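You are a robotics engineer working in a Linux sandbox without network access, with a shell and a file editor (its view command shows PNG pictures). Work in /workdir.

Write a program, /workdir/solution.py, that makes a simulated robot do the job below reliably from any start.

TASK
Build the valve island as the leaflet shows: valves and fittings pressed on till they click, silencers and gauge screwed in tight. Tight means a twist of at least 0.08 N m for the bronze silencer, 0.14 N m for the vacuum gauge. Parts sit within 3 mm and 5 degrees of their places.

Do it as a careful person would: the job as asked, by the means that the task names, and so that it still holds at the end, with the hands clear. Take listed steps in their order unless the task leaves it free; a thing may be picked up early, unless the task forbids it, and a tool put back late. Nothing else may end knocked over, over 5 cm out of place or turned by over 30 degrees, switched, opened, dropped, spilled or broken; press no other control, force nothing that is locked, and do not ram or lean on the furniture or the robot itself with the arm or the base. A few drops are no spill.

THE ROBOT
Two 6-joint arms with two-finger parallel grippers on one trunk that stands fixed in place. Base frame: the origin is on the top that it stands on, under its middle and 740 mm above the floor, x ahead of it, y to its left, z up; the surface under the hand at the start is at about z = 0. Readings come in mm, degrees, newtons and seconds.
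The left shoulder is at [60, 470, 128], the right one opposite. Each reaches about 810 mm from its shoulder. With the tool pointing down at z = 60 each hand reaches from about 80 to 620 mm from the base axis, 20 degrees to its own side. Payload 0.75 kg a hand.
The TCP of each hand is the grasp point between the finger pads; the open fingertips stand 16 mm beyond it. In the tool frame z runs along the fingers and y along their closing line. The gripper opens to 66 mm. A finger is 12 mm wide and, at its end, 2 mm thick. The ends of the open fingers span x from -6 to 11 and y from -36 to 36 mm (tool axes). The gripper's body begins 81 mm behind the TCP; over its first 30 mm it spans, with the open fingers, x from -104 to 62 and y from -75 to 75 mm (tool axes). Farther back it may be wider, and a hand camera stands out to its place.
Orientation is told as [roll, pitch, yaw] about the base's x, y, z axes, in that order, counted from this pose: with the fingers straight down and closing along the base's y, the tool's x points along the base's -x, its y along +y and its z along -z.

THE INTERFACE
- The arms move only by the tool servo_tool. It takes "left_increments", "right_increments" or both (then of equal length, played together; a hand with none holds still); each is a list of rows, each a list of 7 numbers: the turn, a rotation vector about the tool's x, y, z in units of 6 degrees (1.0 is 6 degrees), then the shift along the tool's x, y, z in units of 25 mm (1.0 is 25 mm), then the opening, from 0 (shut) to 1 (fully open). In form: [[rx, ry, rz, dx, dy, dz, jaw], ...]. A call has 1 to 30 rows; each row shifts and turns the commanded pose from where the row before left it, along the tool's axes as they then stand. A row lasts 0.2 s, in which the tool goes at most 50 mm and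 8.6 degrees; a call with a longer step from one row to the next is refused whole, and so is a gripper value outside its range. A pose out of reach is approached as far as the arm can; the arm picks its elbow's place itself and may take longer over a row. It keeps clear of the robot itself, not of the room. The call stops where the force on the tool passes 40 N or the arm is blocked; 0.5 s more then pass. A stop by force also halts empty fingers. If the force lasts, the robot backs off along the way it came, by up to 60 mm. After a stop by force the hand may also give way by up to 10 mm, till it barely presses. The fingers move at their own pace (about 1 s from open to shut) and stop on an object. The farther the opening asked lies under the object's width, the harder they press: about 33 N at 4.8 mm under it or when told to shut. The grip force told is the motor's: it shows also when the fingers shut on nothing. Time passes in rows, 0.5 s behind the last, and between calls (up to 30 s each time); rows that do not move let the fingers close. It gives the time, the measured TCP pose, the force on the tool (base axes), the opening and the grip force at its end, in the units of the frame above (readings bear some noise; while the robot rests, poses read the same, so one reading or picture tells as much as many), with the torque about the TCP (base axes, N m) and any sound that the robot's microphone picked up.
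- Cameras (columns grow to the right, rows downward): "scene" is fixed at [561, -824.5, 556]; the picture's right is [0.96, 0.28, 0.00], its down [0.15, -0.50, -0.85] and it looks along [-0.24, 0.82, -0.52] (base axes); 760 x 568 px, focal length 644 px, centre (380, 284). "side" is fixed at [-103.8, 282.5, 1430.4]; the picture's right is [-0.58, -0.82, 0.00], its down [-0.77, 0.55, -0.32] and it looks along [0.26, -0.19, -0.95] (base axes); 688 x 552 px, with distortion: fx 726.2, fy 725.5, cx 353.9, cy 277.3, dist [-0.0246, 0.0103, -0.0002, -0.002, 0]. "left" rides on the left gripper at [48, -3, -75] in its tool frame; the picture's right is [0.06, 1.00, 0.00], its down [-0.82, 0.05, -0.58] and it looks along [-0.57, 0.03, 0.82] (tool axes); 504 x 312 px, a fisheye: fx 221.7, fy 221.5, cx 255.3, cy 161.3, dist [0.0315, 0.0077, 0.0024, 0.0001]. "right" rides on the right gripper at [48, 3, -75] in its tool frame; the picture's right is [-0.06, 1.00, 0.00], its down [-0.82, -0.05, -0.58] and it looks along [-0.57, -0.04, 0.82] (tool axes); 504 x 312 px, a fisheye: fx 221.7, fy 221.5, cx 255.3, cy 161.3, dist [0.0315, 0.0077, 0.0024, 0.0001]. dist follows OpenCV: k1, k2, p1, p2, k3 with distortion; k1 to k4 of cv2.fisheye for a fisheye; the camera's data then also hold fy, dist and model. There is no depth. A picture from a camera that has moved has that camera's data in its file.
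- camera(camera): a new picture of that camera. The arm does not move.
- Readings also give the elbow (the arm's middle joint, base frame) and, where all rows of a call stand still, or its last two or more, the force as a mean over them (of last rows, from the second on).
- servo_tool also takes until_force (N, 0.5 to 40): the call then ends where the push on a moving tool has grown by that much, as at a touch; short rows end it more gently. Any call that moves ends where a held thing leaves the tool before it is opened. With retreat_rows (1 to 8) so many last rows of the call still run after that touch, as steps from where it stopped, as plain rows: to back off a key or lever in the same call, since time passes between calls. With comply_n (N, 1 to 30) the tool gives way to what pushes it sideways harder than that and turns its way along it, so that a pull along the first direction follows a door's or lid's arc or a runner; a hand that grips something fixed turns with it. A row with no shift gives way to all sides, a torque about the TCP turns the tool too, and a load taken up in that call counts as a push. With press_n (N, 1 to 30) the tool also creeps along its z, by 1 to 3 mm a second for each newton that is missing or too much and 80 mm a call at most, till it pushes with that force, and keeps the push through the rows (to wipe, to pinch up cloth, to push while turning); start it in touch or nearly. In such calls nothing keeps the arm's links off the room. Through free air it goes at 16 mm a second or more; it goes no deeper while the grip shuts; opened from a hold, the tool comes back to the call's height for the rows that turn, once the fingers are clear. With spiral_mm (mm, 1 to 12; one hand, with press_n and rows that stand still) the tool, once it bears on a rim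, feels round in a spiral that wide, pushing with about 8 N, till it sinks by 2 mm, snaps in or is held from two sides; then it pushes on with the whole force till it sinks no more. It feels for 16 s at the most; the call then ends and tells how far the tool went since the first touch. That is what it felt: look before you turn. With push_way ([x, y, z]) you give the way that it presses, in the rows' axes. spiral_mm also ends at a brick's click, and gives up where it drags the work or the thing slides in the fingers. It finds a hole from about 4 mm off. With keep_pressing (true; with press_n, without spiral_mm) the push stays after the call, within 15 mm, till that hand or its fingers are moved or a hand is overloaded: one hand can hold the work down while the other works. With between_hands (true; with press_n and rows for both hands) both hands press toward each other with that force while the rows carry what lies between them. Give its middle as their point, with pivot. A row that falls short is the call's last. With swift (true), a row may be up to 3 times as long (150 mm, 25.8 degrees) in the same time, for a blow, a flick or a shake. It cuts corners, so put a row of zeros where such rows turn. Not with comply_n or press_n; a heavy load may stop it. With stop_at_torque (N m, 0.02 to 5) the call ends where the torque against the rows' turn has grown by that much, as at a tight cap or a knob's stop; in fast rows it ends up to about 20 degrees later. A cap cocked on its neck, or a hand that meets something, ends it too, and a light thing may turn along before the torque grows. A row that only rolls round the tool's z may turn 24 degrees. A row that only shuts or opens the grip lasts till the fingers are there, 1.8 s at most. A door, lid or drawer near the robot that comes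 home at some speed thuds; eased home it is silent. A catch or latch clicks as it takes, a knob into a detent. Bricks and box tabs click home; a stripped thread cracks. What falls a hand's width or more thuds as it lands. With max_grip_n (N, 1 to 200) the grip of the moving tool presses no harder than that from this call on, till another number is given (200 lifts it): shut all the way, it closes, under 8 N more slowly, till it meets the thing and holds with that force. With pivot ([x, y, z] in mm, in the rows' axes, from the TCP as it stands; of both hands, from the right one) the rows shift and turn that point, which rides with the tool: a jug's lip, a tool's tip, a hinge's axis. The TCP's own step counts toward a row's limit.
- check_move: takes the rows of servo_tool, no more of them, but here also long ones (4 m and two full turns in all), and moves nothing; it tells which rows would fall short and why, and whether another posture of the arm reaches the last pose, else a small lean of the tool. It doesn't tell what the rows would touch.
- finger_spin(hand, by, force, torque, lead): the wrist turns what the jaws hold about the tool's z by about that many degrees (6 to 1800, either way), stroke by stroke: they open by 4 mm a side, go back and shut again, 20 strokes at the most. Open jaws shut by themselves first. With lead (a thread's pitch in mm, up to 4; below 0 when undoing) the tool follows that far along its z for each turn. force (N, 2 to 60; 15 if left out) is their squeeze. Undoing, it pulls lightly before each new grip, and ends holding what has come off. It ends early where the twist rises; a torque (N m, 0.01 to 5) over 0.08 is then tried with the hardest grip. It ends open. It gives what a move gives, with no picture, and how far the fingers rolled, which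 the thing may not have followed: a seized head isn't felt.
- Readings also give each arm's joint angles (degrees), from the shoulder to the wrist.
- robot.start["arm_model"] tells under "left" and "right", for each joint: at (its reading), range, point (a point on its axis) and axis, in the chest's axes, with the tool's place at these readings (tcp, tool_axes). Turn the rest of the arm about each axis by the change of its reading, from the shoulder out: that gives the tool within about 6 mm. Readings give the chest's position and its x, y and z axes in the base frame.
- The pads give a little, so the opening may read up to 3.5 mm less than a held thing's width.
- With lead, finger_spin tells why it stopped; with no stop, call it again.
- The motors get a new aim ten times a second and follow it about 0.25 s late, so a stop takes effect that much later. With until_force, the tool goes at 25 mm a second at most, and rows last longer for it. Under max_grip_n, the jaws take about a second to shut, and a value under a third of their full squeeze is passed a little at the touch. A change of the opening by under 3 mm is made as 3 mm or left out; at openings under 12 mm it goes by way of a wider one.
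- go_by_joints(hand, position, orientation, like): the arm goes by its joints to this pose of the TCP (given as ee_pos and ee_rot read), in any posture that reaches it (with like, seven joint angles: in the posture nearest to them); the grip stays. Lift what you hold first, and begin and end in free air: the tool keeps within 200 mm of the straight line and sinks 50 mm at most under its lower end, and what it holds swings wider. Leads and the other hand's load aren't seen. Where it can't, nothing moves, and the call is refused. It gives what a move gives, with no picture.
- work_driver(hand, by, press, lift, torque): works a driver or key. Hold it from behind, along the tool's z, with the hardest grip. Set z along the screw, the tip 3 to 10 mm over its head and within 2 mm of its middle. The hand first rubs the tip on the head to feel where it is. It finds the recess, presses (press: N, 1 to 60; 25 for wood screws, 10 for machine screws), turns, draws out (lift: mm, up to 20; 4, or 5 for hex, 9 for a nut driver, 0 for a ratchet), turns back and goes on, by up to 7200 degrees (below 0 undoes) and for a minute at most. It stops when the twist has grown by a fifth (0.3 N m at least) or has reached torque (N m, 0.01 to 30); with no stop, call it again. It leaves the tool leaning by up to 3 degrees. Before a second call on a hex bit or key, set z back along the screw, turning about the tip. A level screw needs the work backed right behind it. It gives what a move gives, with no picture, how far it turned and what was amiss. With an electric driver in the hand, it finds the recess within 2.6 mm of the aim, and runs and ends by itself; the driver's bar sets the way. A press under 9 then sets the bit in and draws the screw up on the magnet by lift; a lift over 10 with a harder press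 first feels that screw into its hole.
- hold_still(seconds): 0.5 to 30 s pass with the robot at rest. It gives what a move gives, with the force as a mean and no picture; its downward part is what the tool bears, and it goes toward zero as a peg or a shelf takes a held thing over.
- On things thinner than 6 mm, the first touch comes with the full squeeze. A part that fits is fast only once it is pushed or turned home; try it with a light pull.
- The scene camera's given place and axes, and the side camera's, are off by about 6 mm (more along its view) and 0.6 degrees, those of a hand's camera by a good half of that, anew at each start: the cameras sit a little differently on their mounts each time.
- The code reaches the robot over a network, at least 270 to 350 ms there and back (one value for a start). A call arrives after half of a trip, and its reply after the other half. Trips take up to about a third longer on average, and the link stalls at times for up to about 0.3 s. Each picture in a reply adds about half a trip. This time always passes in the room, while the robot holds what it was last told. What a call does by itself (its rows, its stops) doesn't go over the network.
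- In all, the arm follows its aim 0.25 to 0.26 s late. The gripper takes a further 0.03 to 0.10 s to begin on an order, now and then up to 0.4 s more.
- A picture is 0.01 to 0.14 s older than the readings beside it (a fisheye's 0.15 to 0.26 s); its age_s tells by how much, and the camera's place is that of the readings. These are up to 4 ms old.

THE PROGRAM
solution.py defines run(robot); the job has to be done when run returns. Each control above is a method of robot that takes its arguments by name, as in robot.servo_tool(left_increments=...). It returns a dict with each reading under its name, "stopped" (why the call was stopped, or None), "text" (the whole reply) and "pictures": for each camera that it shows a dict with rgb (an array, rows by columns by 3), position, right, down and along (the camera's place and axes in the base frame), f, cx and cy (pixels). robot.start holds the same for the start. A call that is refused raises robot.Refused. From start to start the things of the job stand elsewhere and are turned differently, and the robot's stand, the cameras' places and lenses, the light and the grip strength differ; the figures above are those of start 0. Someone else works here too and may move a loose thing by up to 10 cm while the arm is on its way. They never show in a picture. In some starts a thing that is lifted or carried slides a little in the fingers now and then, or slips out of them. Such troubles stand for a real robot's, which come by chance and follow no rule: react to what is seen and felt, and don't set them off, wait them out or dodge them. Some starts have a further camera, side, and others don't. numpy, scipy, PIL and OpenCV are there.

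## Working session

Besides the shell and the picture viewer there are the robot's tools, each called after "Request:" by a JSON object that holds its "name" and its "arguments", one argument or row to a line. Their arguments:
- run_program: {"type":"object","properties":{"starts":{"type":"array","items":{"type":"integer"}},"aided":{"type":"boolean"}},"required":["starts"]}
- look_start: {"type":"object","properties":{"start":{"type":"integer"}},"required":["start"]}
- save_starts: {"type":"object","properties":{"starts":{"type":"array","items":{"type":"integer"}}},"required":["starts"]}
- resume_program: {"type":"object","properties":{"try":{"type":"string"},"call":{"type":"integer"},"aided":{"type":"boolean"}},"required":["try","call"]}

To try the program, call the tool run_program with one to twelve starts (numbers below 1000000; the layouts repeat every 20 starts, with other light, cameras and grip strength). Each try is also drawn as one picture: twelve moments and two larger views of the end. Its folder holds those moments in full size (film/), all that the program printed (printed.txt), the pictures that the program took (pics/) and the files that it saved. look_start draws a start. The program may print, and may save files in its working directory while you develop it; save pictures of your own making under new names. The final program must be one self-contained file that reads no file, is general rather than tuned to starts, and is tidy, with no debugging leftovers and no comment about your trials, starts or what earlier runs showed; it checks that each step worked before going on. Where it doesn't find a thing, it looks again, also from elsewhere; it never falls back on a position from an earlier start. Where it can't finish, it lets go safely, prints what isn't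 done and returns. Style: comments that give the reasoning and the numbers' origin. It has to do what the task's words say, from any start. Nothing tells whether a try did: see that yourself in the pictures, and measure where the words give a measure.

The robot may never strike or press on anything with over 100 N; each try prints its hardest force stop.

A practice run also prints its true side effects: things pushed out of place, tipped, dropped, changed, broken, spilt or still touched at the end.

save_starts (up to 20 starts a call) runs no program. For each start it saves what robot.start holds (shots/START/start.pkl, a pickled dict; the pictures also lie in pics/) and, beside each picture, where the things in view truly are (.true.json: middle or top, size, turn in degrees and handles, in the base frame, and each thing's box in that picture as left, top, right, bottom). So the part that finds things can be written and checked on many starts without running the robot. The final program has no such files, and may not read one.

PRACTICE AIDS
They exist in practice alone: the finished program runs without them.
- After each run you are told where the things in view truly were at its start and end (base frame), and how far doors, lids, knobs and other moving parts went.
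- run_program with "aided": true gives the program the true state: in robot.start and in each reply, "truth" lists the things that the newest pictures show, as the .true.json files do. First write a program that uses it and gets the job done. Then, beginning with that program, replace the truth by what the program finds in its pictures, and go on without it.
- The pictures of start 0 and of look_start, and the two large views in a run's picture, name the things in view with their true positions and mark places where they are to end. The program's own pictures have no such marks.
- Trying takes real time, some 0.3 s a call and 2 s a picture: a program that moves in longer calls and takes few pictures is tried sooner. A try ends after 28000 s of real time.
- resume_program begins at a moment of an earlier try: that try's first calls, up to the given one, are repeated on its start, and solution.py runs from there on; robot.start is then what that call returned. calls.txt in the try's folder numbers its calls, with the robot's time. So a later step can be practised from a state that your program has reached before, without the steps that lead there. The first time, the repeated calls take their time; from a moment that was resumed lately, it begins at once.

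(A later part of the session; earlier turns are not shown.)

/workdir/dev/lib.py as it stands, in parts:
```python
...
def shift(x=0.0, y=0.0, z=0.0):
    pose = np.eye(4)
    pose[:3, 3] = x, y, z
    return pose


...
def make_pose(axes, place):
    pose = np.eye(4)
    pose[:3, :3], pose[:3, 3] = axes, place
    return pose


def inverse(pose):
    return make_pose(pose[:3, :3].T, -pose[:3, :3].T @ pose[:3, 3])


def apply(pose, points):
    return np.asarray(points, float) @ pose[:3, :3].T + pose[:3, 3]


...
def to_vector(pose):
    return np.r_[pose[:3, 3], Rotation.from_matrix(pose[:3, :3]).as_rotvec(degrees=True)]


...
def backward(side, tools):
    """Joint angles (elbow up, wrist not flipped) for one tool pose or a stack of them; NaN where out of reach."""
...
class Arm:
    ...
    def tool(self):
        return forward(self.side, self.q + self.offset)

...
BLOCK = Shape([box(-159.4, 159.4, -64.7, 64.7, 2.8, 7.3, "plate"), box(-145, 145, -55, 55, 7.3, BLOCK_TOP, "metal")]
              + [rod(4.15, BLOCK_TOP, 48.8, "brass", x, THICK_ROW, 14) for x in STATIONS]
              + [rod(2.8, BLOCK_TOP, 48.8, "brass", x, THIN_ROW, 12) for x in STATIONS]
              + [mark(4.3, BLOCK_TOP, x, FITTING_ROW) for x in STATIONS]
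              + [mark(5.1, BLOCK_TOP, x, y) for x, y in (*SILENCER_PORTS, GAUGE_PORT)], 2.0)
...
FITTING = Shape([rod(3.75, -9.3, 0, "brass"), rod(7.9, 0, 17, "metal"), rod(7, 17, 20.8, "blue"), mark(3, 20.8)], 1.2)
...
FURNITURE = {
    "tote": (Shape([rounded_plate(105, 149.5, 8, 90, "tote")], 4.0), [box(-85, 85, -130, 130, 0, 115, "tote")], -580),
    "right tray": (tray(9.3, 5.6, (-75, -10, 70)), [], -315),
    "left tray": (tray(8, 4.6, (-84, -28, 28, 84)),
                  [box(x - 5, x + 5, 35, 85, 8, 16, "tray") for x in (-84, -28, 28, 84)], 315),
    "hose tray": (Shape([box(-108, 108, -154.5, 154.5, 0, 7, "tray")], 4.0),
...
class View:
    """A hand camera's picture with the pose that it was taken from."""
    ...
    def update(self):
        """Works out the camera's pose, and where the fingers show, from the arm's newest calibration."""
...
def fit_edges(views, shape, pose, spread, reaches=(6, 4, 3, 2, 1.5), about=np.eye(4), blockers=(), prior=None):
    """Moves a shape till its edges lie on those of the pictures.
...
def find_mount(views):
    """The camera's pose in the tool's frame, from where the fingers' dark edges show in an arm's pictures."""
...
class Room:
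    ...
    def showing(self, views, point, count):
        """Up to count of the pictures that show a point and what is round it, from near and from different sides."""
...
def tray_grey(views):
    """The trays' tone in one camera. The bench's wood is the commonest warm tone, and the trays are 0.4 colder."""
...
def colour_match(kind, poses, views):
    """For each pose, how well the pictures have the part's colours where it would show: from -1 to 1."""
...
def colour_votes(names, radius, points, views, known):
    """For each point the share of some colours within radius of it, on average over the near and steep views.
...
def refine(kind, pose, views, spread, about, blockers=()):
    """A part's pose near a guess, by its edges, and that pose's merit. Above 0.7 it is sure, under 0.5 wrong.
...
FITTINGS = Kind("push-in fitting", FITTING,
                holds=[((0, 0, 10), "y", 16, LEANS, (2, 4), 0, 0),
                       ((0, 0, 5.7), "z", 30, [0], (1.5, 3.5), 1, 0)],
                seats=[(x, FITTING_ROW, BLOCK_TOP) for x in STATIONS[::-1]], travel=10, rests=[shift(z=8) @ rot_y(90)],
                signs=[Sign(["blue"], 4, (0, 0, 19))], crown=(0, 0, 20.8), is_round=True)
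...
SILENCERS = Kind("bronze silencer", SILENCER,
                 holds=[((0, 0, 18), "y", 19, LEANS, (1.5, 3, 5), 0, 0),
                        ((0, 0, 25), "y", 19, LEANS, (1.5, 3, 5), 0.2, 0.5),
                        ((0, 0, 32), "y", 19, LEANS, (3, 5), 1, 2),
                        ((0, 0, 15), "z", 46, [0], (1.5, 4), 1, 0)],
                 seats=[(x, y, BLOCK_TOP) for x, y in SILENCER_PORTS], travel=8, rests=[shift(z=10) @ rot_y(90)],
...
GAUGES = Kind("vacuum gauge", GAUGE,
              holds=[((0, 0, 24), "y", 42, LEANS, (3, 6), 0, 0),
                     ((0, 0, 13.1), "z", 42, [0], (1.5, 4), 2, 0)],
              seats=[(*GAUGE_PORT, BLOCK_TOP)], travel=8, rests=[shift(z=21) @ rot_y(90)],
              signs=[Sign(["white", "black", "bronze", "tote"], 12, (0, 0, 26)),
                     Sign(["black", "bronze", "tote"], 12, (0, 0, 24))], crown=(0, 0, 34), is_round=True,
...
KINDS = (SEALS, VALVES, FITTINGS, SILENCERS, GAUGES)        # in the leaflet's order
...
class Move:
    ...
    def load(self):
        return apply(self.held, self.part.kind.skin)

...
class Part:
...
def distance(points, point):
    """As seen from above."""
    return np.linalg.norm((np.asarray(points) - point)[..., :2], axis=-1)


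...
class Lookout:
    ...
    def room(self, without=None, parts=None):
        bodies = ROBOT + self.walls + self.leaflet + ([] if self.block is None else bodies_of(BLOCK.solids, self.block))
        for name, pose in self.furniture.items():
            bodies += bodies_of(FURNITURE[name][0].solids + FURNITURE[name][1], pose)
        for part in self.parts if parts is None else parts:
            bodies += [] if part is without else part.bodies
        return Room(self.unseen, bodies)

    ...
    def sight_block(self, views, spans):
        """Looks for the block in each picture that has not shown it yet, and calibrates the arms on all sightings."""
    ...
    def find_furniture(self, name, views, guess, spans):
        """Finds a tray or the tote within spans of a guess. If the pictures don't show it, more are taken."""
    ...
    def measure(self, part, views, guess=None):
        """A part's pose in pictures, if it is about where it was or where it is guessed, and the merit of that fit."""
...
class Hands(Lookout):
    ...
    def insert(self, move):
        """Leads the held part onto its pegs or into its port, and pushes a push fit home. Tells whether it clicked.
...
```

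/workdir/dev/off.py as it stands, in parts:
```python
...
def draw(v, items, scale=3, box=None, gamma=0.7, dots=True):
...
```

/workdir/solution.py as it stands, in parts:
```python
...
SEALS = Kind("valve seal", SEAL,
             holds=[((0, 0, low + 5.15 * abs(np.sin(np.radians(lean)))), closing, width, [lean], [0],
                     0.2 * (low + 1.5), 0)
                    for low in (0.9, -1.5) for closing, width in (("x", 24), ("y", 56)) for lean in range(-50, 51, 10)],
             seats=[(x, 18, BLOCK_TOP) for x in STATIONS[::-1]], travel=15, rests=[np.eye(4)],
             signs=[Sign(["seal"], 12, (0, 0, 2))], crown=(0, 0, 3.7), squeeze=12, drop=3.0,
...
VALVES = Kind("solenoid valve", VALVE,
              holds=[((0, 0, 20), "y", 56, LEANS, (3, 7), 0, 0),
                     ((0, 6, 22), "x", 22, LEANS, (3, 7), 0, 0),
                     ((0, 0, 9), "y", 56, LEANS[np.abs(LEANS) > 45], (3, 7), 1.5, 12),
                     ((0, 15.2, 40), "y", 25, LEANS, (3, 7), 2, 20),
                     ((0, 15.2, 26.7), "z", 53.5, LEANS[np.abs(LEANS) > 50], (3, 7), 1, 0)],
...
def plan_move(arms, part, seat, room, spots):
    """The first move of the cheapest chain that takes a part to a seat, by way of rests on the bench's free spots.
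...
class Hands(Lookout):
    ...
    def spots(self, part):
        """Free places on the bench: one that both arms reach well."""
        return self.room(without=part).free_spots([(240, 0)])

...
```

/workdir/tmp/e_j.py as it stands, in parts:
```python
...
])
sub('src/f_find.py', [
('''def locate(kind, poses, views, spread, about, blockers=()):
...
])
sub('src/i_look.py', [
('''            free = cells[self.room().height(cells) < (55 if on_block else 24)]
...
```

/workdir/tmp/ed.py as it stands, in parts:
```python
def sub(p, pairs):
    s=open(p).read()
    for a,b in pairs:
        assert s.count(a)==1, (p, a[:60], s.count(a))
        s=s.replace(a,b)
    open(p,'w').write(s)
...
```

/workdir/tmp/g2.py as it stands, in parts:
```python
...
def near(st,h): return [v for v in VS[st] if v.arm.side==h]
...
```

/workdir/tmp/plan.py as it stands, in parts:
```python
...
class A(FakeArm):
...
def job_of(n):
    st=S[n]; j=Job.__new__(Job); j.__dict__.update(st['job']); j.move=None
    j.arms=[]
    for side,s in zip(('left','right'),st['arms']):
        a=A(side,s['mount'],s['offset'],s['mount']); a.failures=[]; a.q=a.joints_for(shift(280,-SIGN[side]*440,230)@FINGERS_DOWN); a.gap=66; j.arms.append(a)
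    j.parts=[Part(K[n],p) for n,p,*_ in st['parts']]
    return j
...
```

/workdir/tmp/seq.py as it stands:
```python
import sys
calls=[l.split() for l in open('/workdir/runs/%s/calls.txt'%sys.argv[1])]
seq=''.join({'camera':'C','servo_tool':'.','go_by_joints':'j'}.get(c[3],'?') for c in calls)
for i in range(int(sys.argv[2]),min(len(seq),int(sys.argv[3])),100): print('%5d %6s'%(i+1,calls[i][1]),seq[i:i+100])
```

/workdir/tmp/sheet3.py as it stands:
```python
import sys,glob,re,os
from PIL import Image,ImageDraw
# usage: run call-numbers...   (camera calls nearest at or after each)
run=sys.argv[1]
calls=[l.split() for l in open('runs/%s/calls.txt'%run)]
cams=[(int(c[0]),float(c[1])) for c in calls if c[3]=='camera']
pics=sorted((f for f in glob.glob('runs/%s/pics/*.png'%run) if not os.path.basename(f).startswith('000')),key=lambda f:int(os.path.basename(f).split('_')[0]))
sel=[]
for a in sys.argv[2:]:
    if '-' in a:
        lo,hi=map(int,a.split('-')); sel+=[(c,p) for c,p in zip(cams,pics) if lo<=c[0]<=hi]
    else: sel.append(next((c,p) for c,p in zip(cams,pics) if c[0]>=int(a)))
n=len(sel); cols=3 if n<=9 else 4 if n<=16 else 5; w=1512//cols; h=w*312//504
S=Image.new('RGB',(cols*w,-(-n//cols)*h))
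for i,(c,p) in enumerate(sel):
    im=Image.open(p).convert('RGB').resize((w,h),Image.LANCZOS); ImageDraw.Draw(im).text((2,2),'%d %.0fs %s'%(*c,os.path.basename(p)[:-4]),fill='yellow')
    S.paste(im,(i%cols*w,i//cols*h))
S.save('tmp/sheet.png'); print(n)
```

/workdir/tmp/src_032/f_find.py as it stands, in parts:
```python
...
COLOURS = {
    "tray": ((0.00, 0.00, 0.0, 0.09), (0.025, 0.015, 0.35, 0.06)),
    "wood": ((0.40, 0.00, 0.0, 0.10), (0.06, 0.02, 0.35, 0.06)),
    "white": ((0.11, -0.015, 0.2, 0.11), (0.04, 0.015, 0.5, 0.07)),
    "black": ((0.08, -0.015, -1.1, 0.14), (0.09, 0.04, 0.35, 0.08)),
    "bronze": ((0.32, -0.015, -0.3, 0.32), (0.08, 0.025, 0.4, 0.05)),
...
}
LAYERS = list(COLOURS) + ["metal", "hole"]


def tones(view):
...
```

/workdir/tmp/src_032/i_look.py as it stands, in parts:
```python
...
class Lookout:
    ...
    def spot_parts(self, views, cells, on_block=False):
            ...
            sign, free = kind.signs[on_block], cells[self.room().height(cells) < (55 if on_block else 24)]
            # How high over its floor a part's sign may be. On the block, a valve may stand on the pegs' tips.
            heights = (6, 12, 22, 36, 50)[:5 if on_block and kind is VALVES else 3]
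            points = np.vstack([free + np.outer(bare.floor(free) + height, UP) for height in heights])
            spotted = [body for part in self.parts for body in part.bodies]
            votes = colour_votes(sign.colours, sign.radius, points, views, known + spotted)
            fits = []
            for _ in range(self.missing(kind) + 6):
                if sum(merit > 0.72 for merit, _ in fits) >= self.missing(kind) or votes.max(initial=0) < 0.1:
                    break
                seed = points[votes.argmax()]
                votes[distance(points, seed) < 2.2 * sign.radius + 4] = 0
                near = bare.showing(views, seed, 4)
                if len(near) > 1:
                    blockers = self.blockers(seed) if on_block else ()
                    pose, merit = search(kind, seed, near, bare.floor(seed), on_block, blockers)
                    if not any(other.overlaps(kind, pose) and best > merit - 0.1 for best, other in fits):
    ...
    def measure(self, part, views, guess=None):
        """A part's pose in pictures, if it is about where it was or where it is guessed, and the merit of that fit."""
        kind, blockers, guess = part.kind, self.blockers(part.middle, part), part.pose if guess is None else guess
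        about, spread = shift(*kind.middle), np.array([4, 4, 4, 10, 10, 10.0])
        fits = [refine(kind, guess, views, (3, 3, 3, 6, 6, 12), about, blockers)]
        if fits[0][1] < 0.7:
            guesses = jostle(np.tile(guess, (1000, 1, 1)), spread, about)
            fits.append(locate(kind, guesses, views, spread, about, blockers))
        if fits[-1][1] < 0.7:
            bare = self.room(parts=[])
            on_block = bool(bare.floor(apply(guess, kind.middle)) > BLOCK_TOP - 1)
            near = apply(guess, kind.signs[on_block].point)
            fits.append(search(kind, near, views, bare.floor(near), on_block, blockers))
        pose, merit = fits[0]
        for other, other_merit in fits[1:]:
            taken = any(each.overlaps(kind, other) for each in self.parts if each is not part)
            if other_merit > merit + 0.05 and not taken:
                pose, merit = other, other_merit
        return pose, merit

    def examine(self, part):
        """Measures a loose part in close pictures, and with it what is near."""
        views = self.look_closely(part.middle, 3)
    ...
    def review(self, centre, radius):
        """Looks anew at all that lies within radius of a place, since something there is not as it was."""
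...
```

```bash
cd /workdir && cat > tmp/recon.py <<'E'
# rebuild views and calibration of a run that has no log, from the pictures' json files
import sys; sys.path.insert(0,'dev'); sys.path.insert(0,'tmp')
from plan import *
import os
TOLD={}
for e in load('030_start95'):
    if e['kind']=='cam': TOLD.setdefault(e['h'],e['told'])
def pictures(run):
    calls=[l.split() for l in open('runs/%s/calls.txt'%run)]
    cams=[int(c[0]) for c in calls if c[3]=='camera']
    pics=sorted((f for f in glob.glob('runs/%s/pics/*.png'%run) if not os.path.basename(f).startswith('000')),key=lambda f:int(os.path.basename(f).split('_')[0]))
    return dict(zip(cams,pics))
def make_view(f,arms,gap=66.0):
    arm=arms['left' in f.split('/')[-1] and 'left' or 'right']; d=json.load(open(f[:-4]+'.json'))
    axes=Rotation.from_matrix(np.array([d['right'],d['down'],d['along']]).T).as_matrix()
    arm.q=backward(arm.side,make_pose(axes,d['position'])@inverse(arm.told_mount)); 
    pic=dict(d,rgb=cv2.imread(f)[:,:,::-1].copy())
    best=None
    for g in ((66.0,40.0) if gap is None else (gap,)):
        arm.gap=g; v=View(pic,arm)
        rows,cols=np.indices(v.free.shape); m=(~v.free)&(np.hypot(cols-255,rows-161)<200)&(rows>5)&(rows<300)
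        dark=v.rgb[m].mean()
        if best is None or dark<best[0]: best=dark,v
    return best[1]
def recon(run,layout,upto):
    P=pictures(run); cache='tmp/recon_%s.pkl'%run
    j=job_of(layout)
    arms={s:A(s,TOLD[s]) for s in ('left','right')}
    for a in arms.values(): a.failures=[]
    j.arms=[arms['left'],arms['right']]
    if os.path.exists(cache):
        d=pickle.load(open(cache,'rb')); j.block,j.furniture=d['block'],d['furniture']
        for s,a in arms.items(): a.offset,a.mount,a.grey=d[s]
        return j,arms,P
    V=[make_view(f,arms,None) for c,f in P.items() if c<=upto]; V=[v for v in V if np.isfinite(v.q).all()]
    j.sightings={}
    for s,a in arms.items():
        own=[v for v in V if v.arm is a]; a.finger_mount=find_mount(own[1:12])
    j.sight_block(V[:4],(60,60,10))
    for s,a in arms.items():
        own=[v for v in V if v.arm is a]
        j.sight_block(own[:3],(40,40,8)); j.sight_block(own[3:13],(20,20,4))
    for v in V: v.update()
    for a in j.arms: a.grey=tray_grey([v for v in V if v.arm is a])
    for name in FURNITURE: j.find_furniture(name,V,j.furniture[name],(40,40,6))
    pickle.dump(dict(block=j.block,furniture=j.furniture,**{s:(a.offset,a.mount,a.grey) for s,a in arms.items()}),open(cache,'wb'))
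    return j,arms,P
if __name__=='__main__':
    j,arms,P=recon(sys.argv[1],int(sys.argv[2]),int(sys.argv[3])); print(to_vector(j.block),{k:to_vector(v)[[0,1,5]] for k,v in j.furniture.items()})
E
python tmp/seq.py 032_start109 0 300; head -c 600 dev/lib.py; grep -c DBG dev/lib.py
```

```text
    1    0.2 CCjj..C.C.C.C...C.C.C.C.C.C.C..C.C.C.C.C.C.C.C.C.C.C.C.C.C.C.C.C.C.C.C.C.C.C.C.C.C.C.C.C.C..C.C.C.C.
  101  202.9 C.C.C.C.C.C.C.C.C.C.C.C.C.C.C.C.C.C.C.C.C.Cj.........C.Cj............C...C.C.C.Cj.........C.Cj......
  201  401.5 ......C..C.C.C.Cj........C.Cj.....j............C..C.C.C..Cj........C.Cj.....j............C...C.C.C.C
"""Builds the valve island with two arms: seals, valves, fittings, silencers and gauge, in the leaflet's order.

The arms' readings are off by more than the parts' play, so the arms are first calibrated on pictures of the manifold
block. All things are then found by fitting their shapes to the hand cameras' pictures. A part is measured where it
lies, again in the hand and once more on its seat; one that lies badly is first put down on the bench and gripped anew.
Push fits are pressed till they click, and threads are turned till the wrist reads well over the twist that is asked.
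After any troub39
```

```bash
cd /workdir && time python tmp/recon.py 032_start109 29 140 | tail -22; cat > tmp/s2.py <<'E'
import sys; sys.path.insert(0,'tmp')
from recon import *
j,arms,P=recon('032_start109',29,140)
j.parts=[p for p in j.parts if p.kind in (SILENCERS,GAUGES)]
old=job_of(29); f=[p for p in old.parts if p.kind is FITTINGS][-1]; f=Part(FITTINGS,shift(5,0,0)@f.pose); j.parts.append(f)
def vs(a,b): return [make_view(P[c],arms) for c in P if a<=c<=b]
def show(tag,pose,merit,views):
    print(tag,'merit %.2f colour %.2f'%(merit,colour_match(FITTINGS,pose[None],views)[0]),apply(pose,FITTINGS.middle),'axis',pose[:3,2])
V=vs(916,920); pose,merit=j.measure(f,V); show('examine',pose,merit,V)
if merit>0.55: f.pose=pose
ims=[draw(v,[(FITTING,pose)],3,120) for v in V]
for a,b in ((924,938),(948,964),(974,990)):
    V=vs(a,b); near=j.room(parts=[]).showing(V,f.middle,4); pose,merit=j.measure(f,near); show('review',pose,merit,near); f.pose=pose
    ims+=[draw(v,[(FITTING,pose)],3,120) for v in near[:2]]
    V=vs(b+1,b+6); pose,merit=j.measure(f,V); show('examine',pose,merit,V)
    ims+=[draw(v,[(FITTING,pose)],3,120) for v in V[:1]]
    if merit>0.55: f.pose=pose
ims+=[ims[0]*0]*(-len(ims)%4)
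cv2.imwrite('tmp/a.png',np.vstack([np.hstack(ims[i:i+4]) for i in range(0,len(ims),4)]))
E
python tmp/s2.py
```

```text
  calibrated [362.14  98.98 -88.46] 4 0.68 1.47
  calibrated [362.14  98.98 -88.46] 4 0.68 1.47
  calibrated [361.44  99.35 -88.34] 14 1.06 1.76
  calibrated [362.12  99.88 -88.22] 16 1.06 1.75
  calibrated [362.61 100.26 -88.13] 26 1.12 2.85
  furniture tote 0.82 [ 361.51 -489.57   -1.42  -89.46]
  furniture right tray 0.7 [ 351.61 -221.93   -1.19  -89.67]
  furniture left tray 0.78 [362.74 399.24   0.88 -89.57]
  furniture hose tray 0.81 [352.83 666.68   1.71 -89.51]
[362.61 100.26   0.     0.     0.   -88.13] {'tote': array([ 361.51, -489.57,  -89.47]), 'right tray': array([ 351.61, -221.93,  -89.67]), 'left tray': array([362.74, 399.24, -89.57]), 'hose tray': array([352.83, 666.68, -89.51])}
examine merit 0.18 colour -0.13 [243.83 413.19  18.57] axis [ 0.63 -0.78  0.03]
review merit 0.24 colour -0.18 [243.97 414.72  14.74] axis [ 0.74 -0.56  0.38]
examine merit 0.46 colour -0.04 [244.94 415.55   0.64] axis [ 0.76 -0.62 -0.2 ]
review merit 0.72 colour -0.04 [243.18 420.67   6.44] axis [-0.   -0.96 -0.28]
examine merit 0.57 colour -0.06 [243.27 420.82   6.9 ] axis [ 0.01 -0.96 -0.29]
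review merit 0.70 colour -0.07 [243.93 421.15   4.92] axis [ 0.04 -0.95 -0.31]
examine merit 0.59 colour -0.03 [244.42 420.88   4.5 ] axis [ 0.08 -0.97 -0.24]
real	0m14.153s
user	0m14.596s
sys	0m0.136s
```

View /workdir/tmp/a.png

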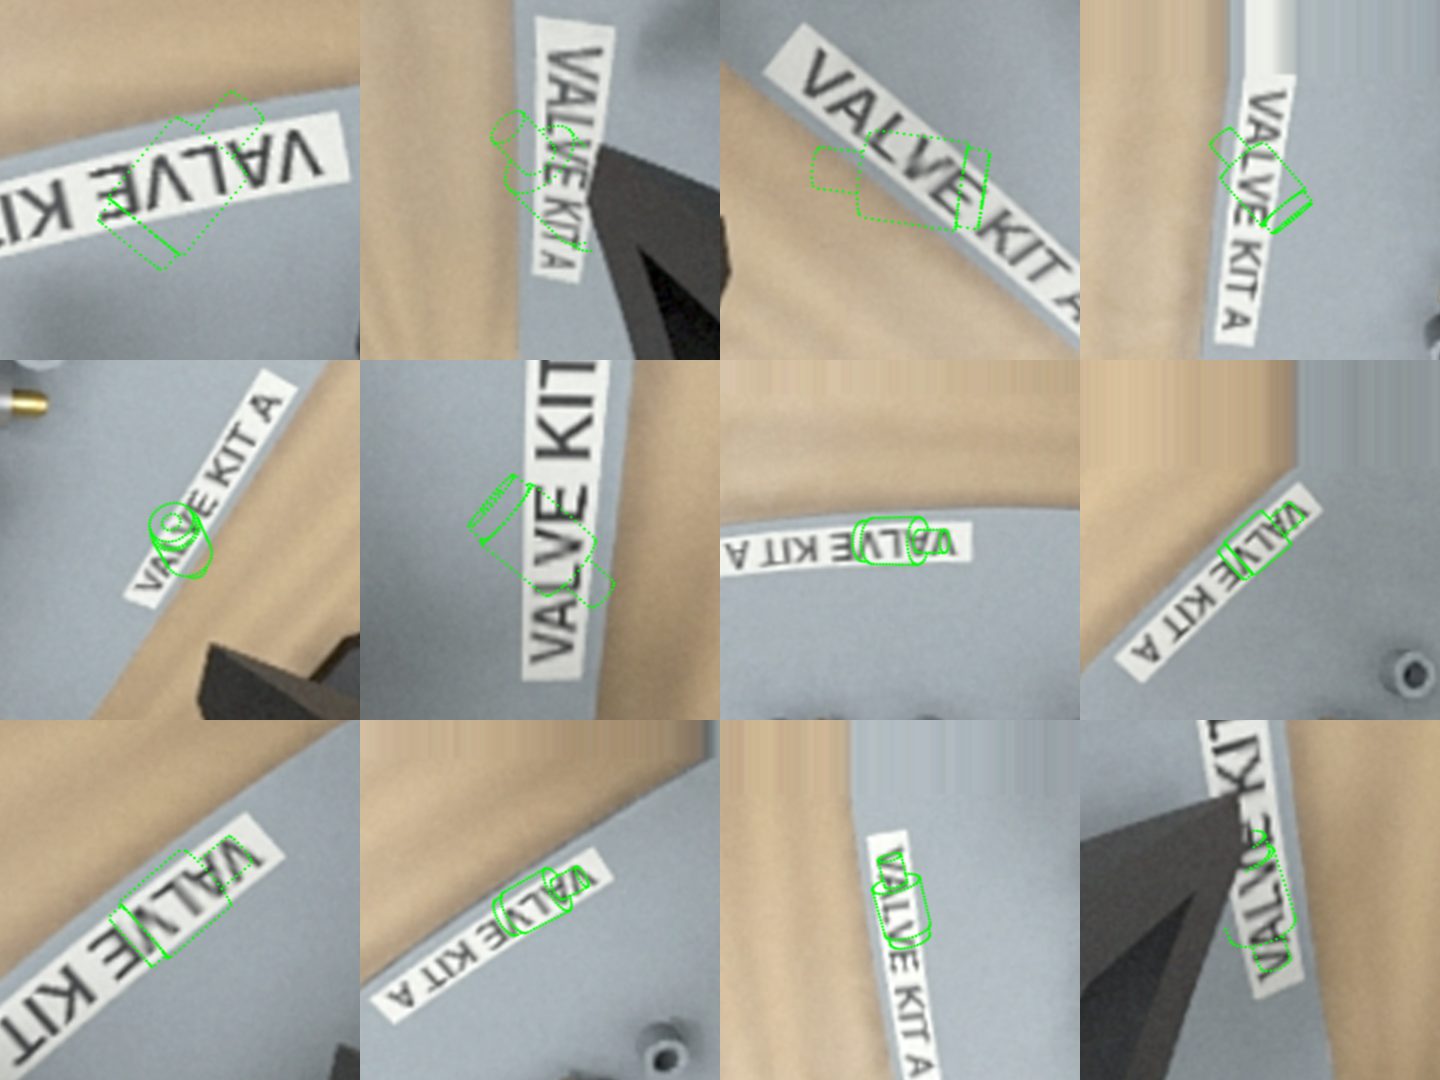

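```bash
cd /workdir && cat > tmp/s3.py <<'E'
import sys,io,contextlib; sys.path.insert(0,'tmp')
from recon import *
for st in map(int,sys.argv[1:]):
    run='032_start%d'%st; lay=20+st%20
    if lay not in S: lay=st%20
    if lay not in S: continue
    seq=[l.split()[3] for l in open('runs/%s/calls.txt'%run)]
    upto=next(i for i,c in enumerate(seq) if c=='go_by_joints' and i>60)-6
    with contextlib.redirect_stdout(io.StringIO()): j,arms,P=recon(run,lay,upto)
    V=[make_view(P[c],arms,None) for c in P if c<=upto]; V=[v for v in V if np.isfinite(v.q).all()]
    old=job_of(lay); d=j.block[:3,3]-old.block[:3,3]
    for p in j.parts: p.pose=shift(*d)@p.pose
    bare=j.room(parts=[])
    def rate_it(p,tag):
        near=bare.showing(V,p.middle,4)
        if len(near)<2: return
        pose,merit=j.measure(p,near); s=p.kind.signs[False]
        print(tag,st,p.kind.name.split()[-1],'%.2f %.2f %.2f'%(merit,colour_match(p.kind,pose[None],near)[0],colour_votes(s.colours,s.radius,apply(pose,[s.point]),near,[])[0]),apply(pose,p.kind.middle).round(),flush=True)
    for p in j.parts: rate_it(p,'real')
    for name in ('left tray','right tray','hose tray'):
        T=j.furniture[name]
        for k in KINDS:
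            g=Part(k,T@shift(5,-117 if name!='hose tray' else -143,8)@k.rests[-1]); 
            if any(distance(p.middle,g.middle)<45 for p in j.parts): continue
            j.parts.append(g); rate_it(g,'ghost'); j.parts.pop()
E
(python tmp/s3.py 101 102 103 104 109 > tmp/s3a.txt 2>&1 &) ; python tmp/s3.py 105 106 107 108 110 > tmp/s3b.txt 2>&1; sleep 15; cat tmp/s3a.txt tmp/s3b.txt | python -c "
import sys,collections,numpy as np
D=collections.defaultdict(list)
for l in sys.stdin:
    w=l.split()
    if w[0] in('real','ghost'): D[w[0],w[2]].append(list(map(float,w[3:6])))
    else: print(l,end='')
np.set_printoptions(precision=2,suppress=True)
for k,v in sorted(D.items()):
    v=np.array(v); print(k,len(v),*[ '%s %s'%(n,np.percentile(v[:,i],[0,10,50,90,100])) for i,n in enumerate(('merit','colour','sign'))])
"; cat tmp/s3a.txt tmp/s3b.txt | awk '($1=="ghost" && $4>0.5) || ($1=="real" && ($4<0.7 || $5<0.15 || $6<0.15))'
```

```text
('ghost', 'fitting') 20 merit [0.48 0.53 0.6  0.72 0.73] colour [-0.13 -0.05  0.    0.03  0.06] sign [0. 0. 0. 0. 0.]
('ghost', 'gauge') 20 merit [0.   0.01 0.11 0.21 0.3 ] colour [-0.56 -0.53 -0.48 -0.31 -0.22] sign [0.01 0.11 0.32 0.4  0.55]
('ghost', 'seal') 18 merit [0.06 0.14 0.28 0.55 0.74] colour [-0.53 -0.5  -0.4  -0.25 -0.17] sign [0. 0. 0. 0. 0.]
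('ghost', 'silencer') 21 merit [-0.01  0.02  0.1   0.22  0.52] colour [-0.93 -0.62 -0.48 -0.36 -0.12] sign [0.04 0.04 0.13 0.23 0.31]
('ghost', 'valve') 18 merit [0.16 0.23 0.31 0.37 0.38] colour [-0.34 -0.24 -0.17 -0.06 -0.02] sign [0.   0.15 0.29 0.34 0.34]
('real', 'fitting') 40 merit [0.67 0.75 0.89 0.97 1.04] colour [0.18 0.23 0.31 0.4  0.45] sign [0.22 0.3  0.38 0.46 0.65]
('real', 'gauge') 10 merit [0.83 0.86 0.93 0.98 0.99] colour [0.21 0.22 0.29 0.32 0.33] sign [0.71 0.71 0.79 0.81 0.81]
('real', 'seal') 40 merit [1.31 1.35 1.48 1.56 1.6 ] colour [0.99 1.02 1.13 1.22 1.26] sign [0.49 0.55 0.57 0.6  0.61]
('real', 'silencer') 20 merit [0.8  0.84 0.9  0.97 1.  ] colour [0.43 0.46 0.56 0.71 0.77] sign [0.56 0.57 0.64 0.7  0.76]
('real', 'valve') 40 merit [0.92 1.01 1.08 1.14 1.2 ] colour [0.14 0.41 0.49 0.58 0.68] sign [0.45 0.62 0.65 0.69 0.7 ]
ghost 101 fitting 0.67 -0.04 0.00 [239. 392.   6.]
ghost 101 fitting 0.58 -0.13 0.00 [215. 656.   9.]
ghost 102 fitting 0.64 -0.08 0.00 [252. 284.   9.]
ghost 102 fitting 0.56 0.01 0.00 [217. 551.   8.]
ghost 103 fitting 0.53 -0.05 0.00 [250. 288.  10.]
real 104 fitting 0.67 0.27 0.35 [475. 372.  16.]
ghost 104 fitting 0.58 -0.05 0.00 [237. 311.   7.]
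ghost 104 fitting 0.53 0.03 0.00 [214. 558.   8.]
real 109 valve 0.92 0.14 0.45 [ 412. -193.   34.]
ghost 109 fitting 0.60 0.01 0.00 [208. 659.   7.]
ghost 105 seal 0.57 -0.32 0.00 [254. 288.   4.]
ghost 105 fitting 0.72 0.00 0.00 [251. 291.  12.]
ghost 105 seal 0.74 -0.19 0.00 [214. 579.  18.]
ghost 105 fitting 0.70 0.05 0.00 [216. 560.   4.]
ghost 105 silencer 0.52 -0.12 0.31 [214. 566.   1.]
ghost 106 fitting 0.68 -0.02 0.00 [249. 301.   8.]
ghost 106 fitting 0.59 0.02 0.00 [222. 537.   8.]
ghost 107 fitting 0.61 -0.00 0.00 [234. 394.   6.]
ghost 107 fitting 0.69 -0.04 0.00 [ 254. -229.    8.]
ghost 108 fitting 0.73 -0.02 0.00 [252. 345.   6.]
ghost 108 fitting 0.59 0.02 0.00 [217. 609.   3.]
ghost 110 seal 0.54 -0.39 0.00 [265. 332.   0.]
ghost 110 fitting 0.73 -0.01 0.00 [257. 338.   8.]
ghost 110 fitting 0.62 0.01 0.00 [228. 620.   9.]
```

```bash
cd /workdir && python - <<'E'
import sys; sys.path.insert(0,'tmp')
from ed import sub
sub('src/i_look.py',[('''                pose, merit = other, other_merit
        return pose, merit
''','''                pose, merit = other, other_merit
        # A label's lettering has edges enough to pass for a small part, but it has none of its colours.
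        sign = kind.signs[False]
        return pose, merit * (colour_votes(sign.colours, sign.radius, apply(pose, [sign.point]), views, [])[0] > TRACE)
'''),('''votes.max(initial=0) < 0.1:''','''votes.max(initial=0) < TRACE:''')])
sub('src/f_find.py',[('''LAYERS = list(COLOURS) + ["metal", "hole"]
''','''LAYERS = list(COLOURS) + ["metal", "hole"]
TRACE = 0.1         # the least share of its colours that counts as a sign of a part; a fitting's blue ring gives 0.2 up
''')])
E
cp solution.py tmp/keep.py; ./build.sh; cp tmp/keep.py solution.py
cat > tmp/s4.py <<'E'
import sys; sys.path.insert(0,'tmp')
from recon import *
j,arms,P=recon('032_start109',29,140)
f=[p for p in j.parts if p.kind is FITTINGS][-1]
j.parts=[p for p in j.parts if p.kind in (SILENCERS,GAUGES)]
for k,n in ((SEALS,4),(VALVES,4),(FITTINGS,3)):
    for i in range(n): p=Part(k,j.block@k.seats[i]); p.seat,p.fast,p.checked=i,True,True; j.parts.append(p)
j.parts.append(f)
def vs(a,b): return [make_view(P[c],arms) for c in P if a<=c<=b]
for a,b in ((924,938),(948,964),(974,990)):
    j.parts[-1]=f; f.pose=make_pose(Rotation.align_vectors([[0,-.96,-.28]],[[0,0,1]])[0].as_matrix(),[243,426,8])
    V=vs(a,b); j.look_at=lambda *a,**k: V; j.review(f.middle,150)
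    p=j.parts[-1]; print(p.kind.name,p.middle,p.pose[:3,2])
    m=plan_move(j.arms,p,j.block@FITTINGS.seats[3],j.room(without=p),j.spots(p)); print(m and (m.arm.side,m.to_seat,m.cost,m.width,m.gap))
E
python tmp/s4.py; cat runs/0[12]*/printed.txt | grep "on seat valve seal" | tr -d '[]' | awk '{print $6, $12, $7, $8}' | python -c "
import sys,numpy as np
v=np.array([l.split() for l in sys.stdin if len(l.split())==4],float); v=v[v[:,0]>0.7]; print(len(v), np.percentile(abs(v[:,1]),[50,75,90,95,98,99,100]), np.sort(abs(v[:,1]))[-12:], v[:,1].mean())"; cat runs/024*/printed.txt | grep "on seat valve seal" | head -5
```

```text
    gone push-in fitting [243.58 420.7    5.59] 0.0
  spotted push-in fitting [318.67 393.63  16.69] 0.88
push-in fitting [318.67 393.63  16.69] [0.96 0.3  0.03]
('left', np.True_, np.float64(17.053114332350823), np.int64(16), np.int64(22))
    gone push-in fitting [243.82 420.54   5.46] 0.0
  spotted push-in fitting [318.19 393.19  16.99] 0.87
push-in fitting [318.19 393.19  16.99] [0.95 0.3  0.02]
('left', np.True_, np.float64(17.664797053114476), np.int64(16), np.int64(22))
    gone push-in fitting [244.01 420.94   5.12] 0.0
  spotted push-in fitting [318.48 393.72  17.13] 0.91
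push-in fitting [318.48 393.72  17.13] [0.95 0.3  0.07]
('left', np.True_, np.float64(16.287878870468933), np.int64(16), np.int64(22))
160 [0.395  0.7025 1.264  1.494  2.212  2.3297 2.56  ] [1.41 1.44 1.47 1.49 1.57 1.62 1.64 2.13 2.23 2.26 2.43 2.56] -0.2955625
```

```bash
cd /workdir && cat runs/032_start107/printed.txt; python tmp/seq.py 032_start107 100 700; cat > tmp/s5.py <<'E'
import sys; sys.path.insert(0,'tmp')
from recon import *
j,arms,P=recon('032_start107',27,0)
j.parts=[]
for c in P:
    if not 150<c<640: continue
    v=make_view(P[c],arms,None)
    if not np.isfinite(v.q).all() or distance(v.tool[:3,3],j.block[:3,3])>140 or v.tool[2,3]>170: continue
    block,share,_=fit_edges([v],BLOCK,j.block,(2,2,.5,.2,.2,1)); out=[]
    for s in SEALS.seats:
        p,m=refine(SEALS,block@s,[v],(1,1,3,3,3,12),shift(*SEALS.middle))
        out.append('%5.1f z%4.1f'%tuple(to_vector(inverse(block@s)@p)[[5,2]]) if m>1.0 else '     -     ')
    print(c,'%.2f'%share,to_vector(block)[[0,1,5]],' | '.join(out))
E
python tmp/s5.py
```

```text
Trouble: the manifold block is not where it was.
Trouble: the arm was stopped on its way.
The valve island is built.
  101  214.2 .C.C.C.C.C.C.C.C.C.C.C.C.C.C.C.C.C.C.Cj........C.Cj............C..C.C.C..Cj.........C.Cj.....j......
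  201  409.7 .......C..C.C.C.Cj........C.Cj............C...C.C.C.Cj.........C.Cj............C...C.C.C.Cj.........
  301  568.7 ...C.Cj...............j.......C.....C.C....j................C.C..C.C.C.Cj.............C.Cj..........
  401  741.5 ......C...j................C.C..C.C.C..Cj.............C..Cj.....j................C...j..............
  501  918.0 ..C.C..C.C.C.Cj...........C..C.......C.C.C.Cj............C..Cj.................C...j...............C
  601 1100.6 .C.C.C.C...Cj..........C.Cj..................C..C....j................C.C.C.C.C....Cj..........C.Cj.
164 0.66 [388.57  95.14 -89.26]   0.5 z-0.4 |      -      |      -      |      -     
187 0.65 [388.14  95.11 -89.23]   1.1 z 0.1 |      -      |      -      |      -     
208 0.70 [388.34  95.11 -89.15]   0.9 z 0.3 |  -0.5 z-0.8 |      -      |      -     
229 0.58 [388.17  94.81 -89.14]   1.5 z-1.0 |  -0.1 z 0.1 |      -      |      -     
243 0.66 [388.31  95.14 -89.08]   1.4 z-0.6 |   0.0 z 0.2 |  -0.5 z-0.9 |      -     
266 0.50 [388.17  94.91 -89.01]   1.4 z-0.5 |   0.4 z-0.5 |   0.6 z-1.2 |      -     
280 0.57 [388.5   95.18 -88.98]   0.0 z-0.2 |   0.8 z-0.1 |   0.2 z-0.8 |  -1.8 z-1.1
306 0.54 [387.91  95.73 -88.87]      -      |      -      |      -      |  -1.5 z-0.0
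331 0.30 [387.44  96.25 -88.76]      -      |      -      |      -      |      -     
337 0.57 [387.66  95.3  -89.08]   2.3 z 0.1 |  -1.7 z 0.0 |      -      |      -     
339 0.54 [388.34  94.07 -88.94]      -      |  -0.2 z-0.3 |  -3.8 z-1.3 |      -     
361 0.66 [387.36  95.15 -89.15]      -      |  -1.7 z 0.3 |  -3.8 z-0.1 |      -     
363 0.52 [388.15  94.42 -88.9 ]   1.4 z-0.8 |  -0.9 z-0.9 |  -4.1 z-1.4 |      -     
389 0.43 [387.53  95.12 -88.8 ]      -      |      -      |  -3.6 z-0.2 |      -     
407 0.30 [387.66  94.74 -89.06]      -      |      -      |      -      |      -     
428 0.51 [387.8   94.93 -89.05]   0.7 z 0.1 |  -0.6 z-1.3 |      -      |      -     
430 0.62 [388.84  93.96 -89.39]      -      |  -0.4 z-1.2 |      -      |      -     
458 0.40 [387.65  94.36 -88.96]   0.6 z-0.4 |      -      |      -      |      -     
482 0.56 [387.65  94.96 -88.88]   0.5 z-0.5 |      -      |      -      |      -     
503 0.52 [388.47  95.07 -89.32]  -0.0 z-1.4 |      -      |      -      |      -     
505 0.45 [388.22  94.6  -89.04]   0.4 z 0.1 |      -      |      -      |      -     
561 0.34 [387.2   94.84 -88.78]      -      |      -      |      -      |      -     
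580 0.48 [387.23  94.78 -88.85]      -      |      -      |      -      |      -     
600 0.46 [388.35  94.77 -89.06]      -      |      -      |      -      |      -     
602 0.47 [388.    95.35 -89.43]      -      |      -      |      -      |      -     
626 0.29 [387.77  95.32 -89.11]      -      |      -      |      -      |      -     
```

```bash
cd /workdir && python tmp/sheet3.py 032_start107 280-363; sed -n 300,340p runs/032_start107/calls.txt | awk '{printf "%s:%s:%s ", $1,$2,substr($4,1,3)}'
```

```text
12
300:567.6:ser 301:568.7:ser 302:570.4:ser 303:572.7:ser 304:573.1:cam 305:579.6:ser 306:580.0:cam 307:581.5:go_ 308:583.5:ser 309:584.7:ser 310:585.9:ser 311:587.4:ser 312:588.5:ser 313:589.9:ser 314:591.1:ser 315:592.4:ser 316:593.6:ser 317:595.1:ser 318:596.5:ser 319:598.0:ser 320:599.5:ser 321:600.8:ser 322:612.1:ser 323:613.1:go_ 324:614.5:ser 325:616.0:ser 326:617.5:ser 327:619.0:ser 328:620.2:ser 329:621.7:ser 330:623.6:ser 331:623.9:cam 332:625.2:ser 333:626.4:ser 334:628.5:ser 335:633.9:ser 336:637.0:ser 337:637.3:cam 338:641.0:ser 339:641.3:cam 340:643.3:ser 
```

View /workdir/tmp/sheet.png

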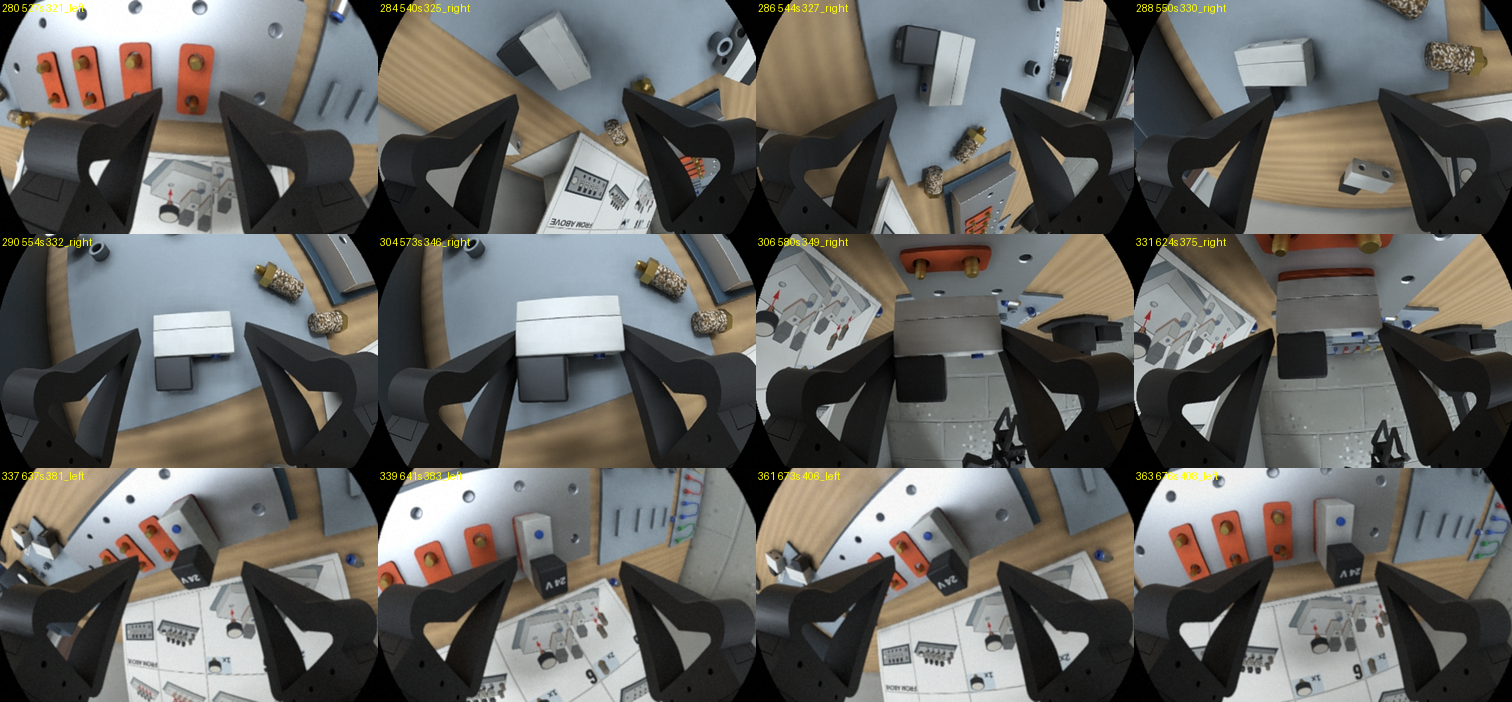

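```bash
cd /workdir && for s in 101 102 103 104 105 106 108 110; do echo "== $s $(tail -1 runs/032_start$s/calls.txt)"; cat runs/032_start$s/printed.txt; done; python tmp/seq.py 032_start101 200 800; echo; python tmp/seq.py 032_start104 200 1600
```

```text
== 101 1450 2736.6 s servo_tool
Trouble: a solenoid valve is not made out in the hand.
Trouble: a solenoid valve does not go in.
Trouble: a push-in fitting is not where it was.
The valve island is built.
== 102 1161 2037.3 s servo_tool
Trouble: the arm was stopped on its way.
The valve island is built.
== 103 1244 2188.1 s servo_tool
Trouble: a solenoid valve is not where it was.
The valve island is built.
== 104 1299 2453.5 s servo_tool
Trouble: the fingers have no room at the seat of a solenoid valve.
Trouble: a place is out of reach.
The valve island is built.
== 105 1409 2499.7 s servo_tool
Trouble: the arm was stopped on its way.
Trouble: the arm was stopped on its way.
Trouble: the arm was stopped on its way.
The valve island is built.
== 106 1266 2235.7 s servo_tool
The valve island is built.
== 108 1270 2285.3 s servo_tool
Trouble: the arm was stopped on its way.
Trouble: a solenoid valve is not where it was.
The valve island is built.
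== 110 1327 2363.2 s servo_tool
Trouble: the arm was stopped on its way.
Trouble: a bronze silencer has slipped out of the fingers.
The valve island is built.
  201  433.1 .........C...C.C.C.Cj.........C.Cj...........C...C.C.C.Cj.........C.C.......C.C.C.Cj........C.Cj....
  301  594.5 .j............C..C.C.C..Cj...........C.Cj.................C...j.................C.C..C.C.C..Cj......
  401  787.8 ......C.Cj.................C...j.................C.C..C.C.C.Cj.............C.C.....C.C.C.Cj.........
  501  978.2 ....C..Cj...............C...j.................C.C..C.C.C..Cj............C......C......C.C.C.C.C.C.C.
  601 1171.6 C..C.C.C..Cj............C.Cj.....j.............j.......Cj.....j.............j.......Cj.....j........
  701 1375.7 .....j.......Cj.....j.............j...........C..........C.C.C.C.C.C.C.C.C.C.C.C.C.Cj...........C.Cj

  201  444.2 C.Cj........C.Cj............C...C.C.C.Cj.........C.Cj............C...C.C.C.Cj........C.Cj...........
  301  603.4 .C...C.C.C..Cj...........C..C......C........C.C.C.C.C.C.C.C.C.C..C.C.C.Cj...........C.Cj............
  401  809.7 ......C....j.................C.C.C.C.C.Cj............C.C.....C.C.C..Cj............C..Cj.............
  501  994.3 ...C...j..................C.C..C.C.C.Cj............C.C.......C.C.C.Cj............C..Cj..............
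  601 1184.7 ..C....j..................C.C.C.C.C.Cj............C.C......C.C.C.Cj............C..Cj................
  701 1355.8 C....j.................C.C..C.C.C...Cj..........C..Cj.....j................C...C.C.C...Cj.........C.
  801 1533.8 Cj................C...C.C.C.C.C..Cj.........C.C........C.C.C...Cj.........C.Cj................C..C.C
  901 1710.2 .C..Cj.........C.C.......C.C.C..Cj.........C.Cj.................C...C.C.C....Cj..........C..Cj......
 1001 1887.1 ...C..C...Cj...................................C...C.C..C.C.C....Cj...........C.Cj..........j.......
 1101 2093.2 C.........C.C.C.C.C.C.C.C.C.C.C.C.C...Cj..........C.Cj.........C..C...Cj............................
 1201 2287.9 .......C...C.C..C.C.C...Cj...........C.Cj.........C..C.Cj.....................................C....
```

```bash
cd /workdir && python tmp/sheet3.py 032_start101 575-585 604-612 620-630 650-760 && cp tmp/sheet.png tmp/b.png && python tmp/sheet3.py 032_start104 311-345 1060-1112
```

```text
13
11
```

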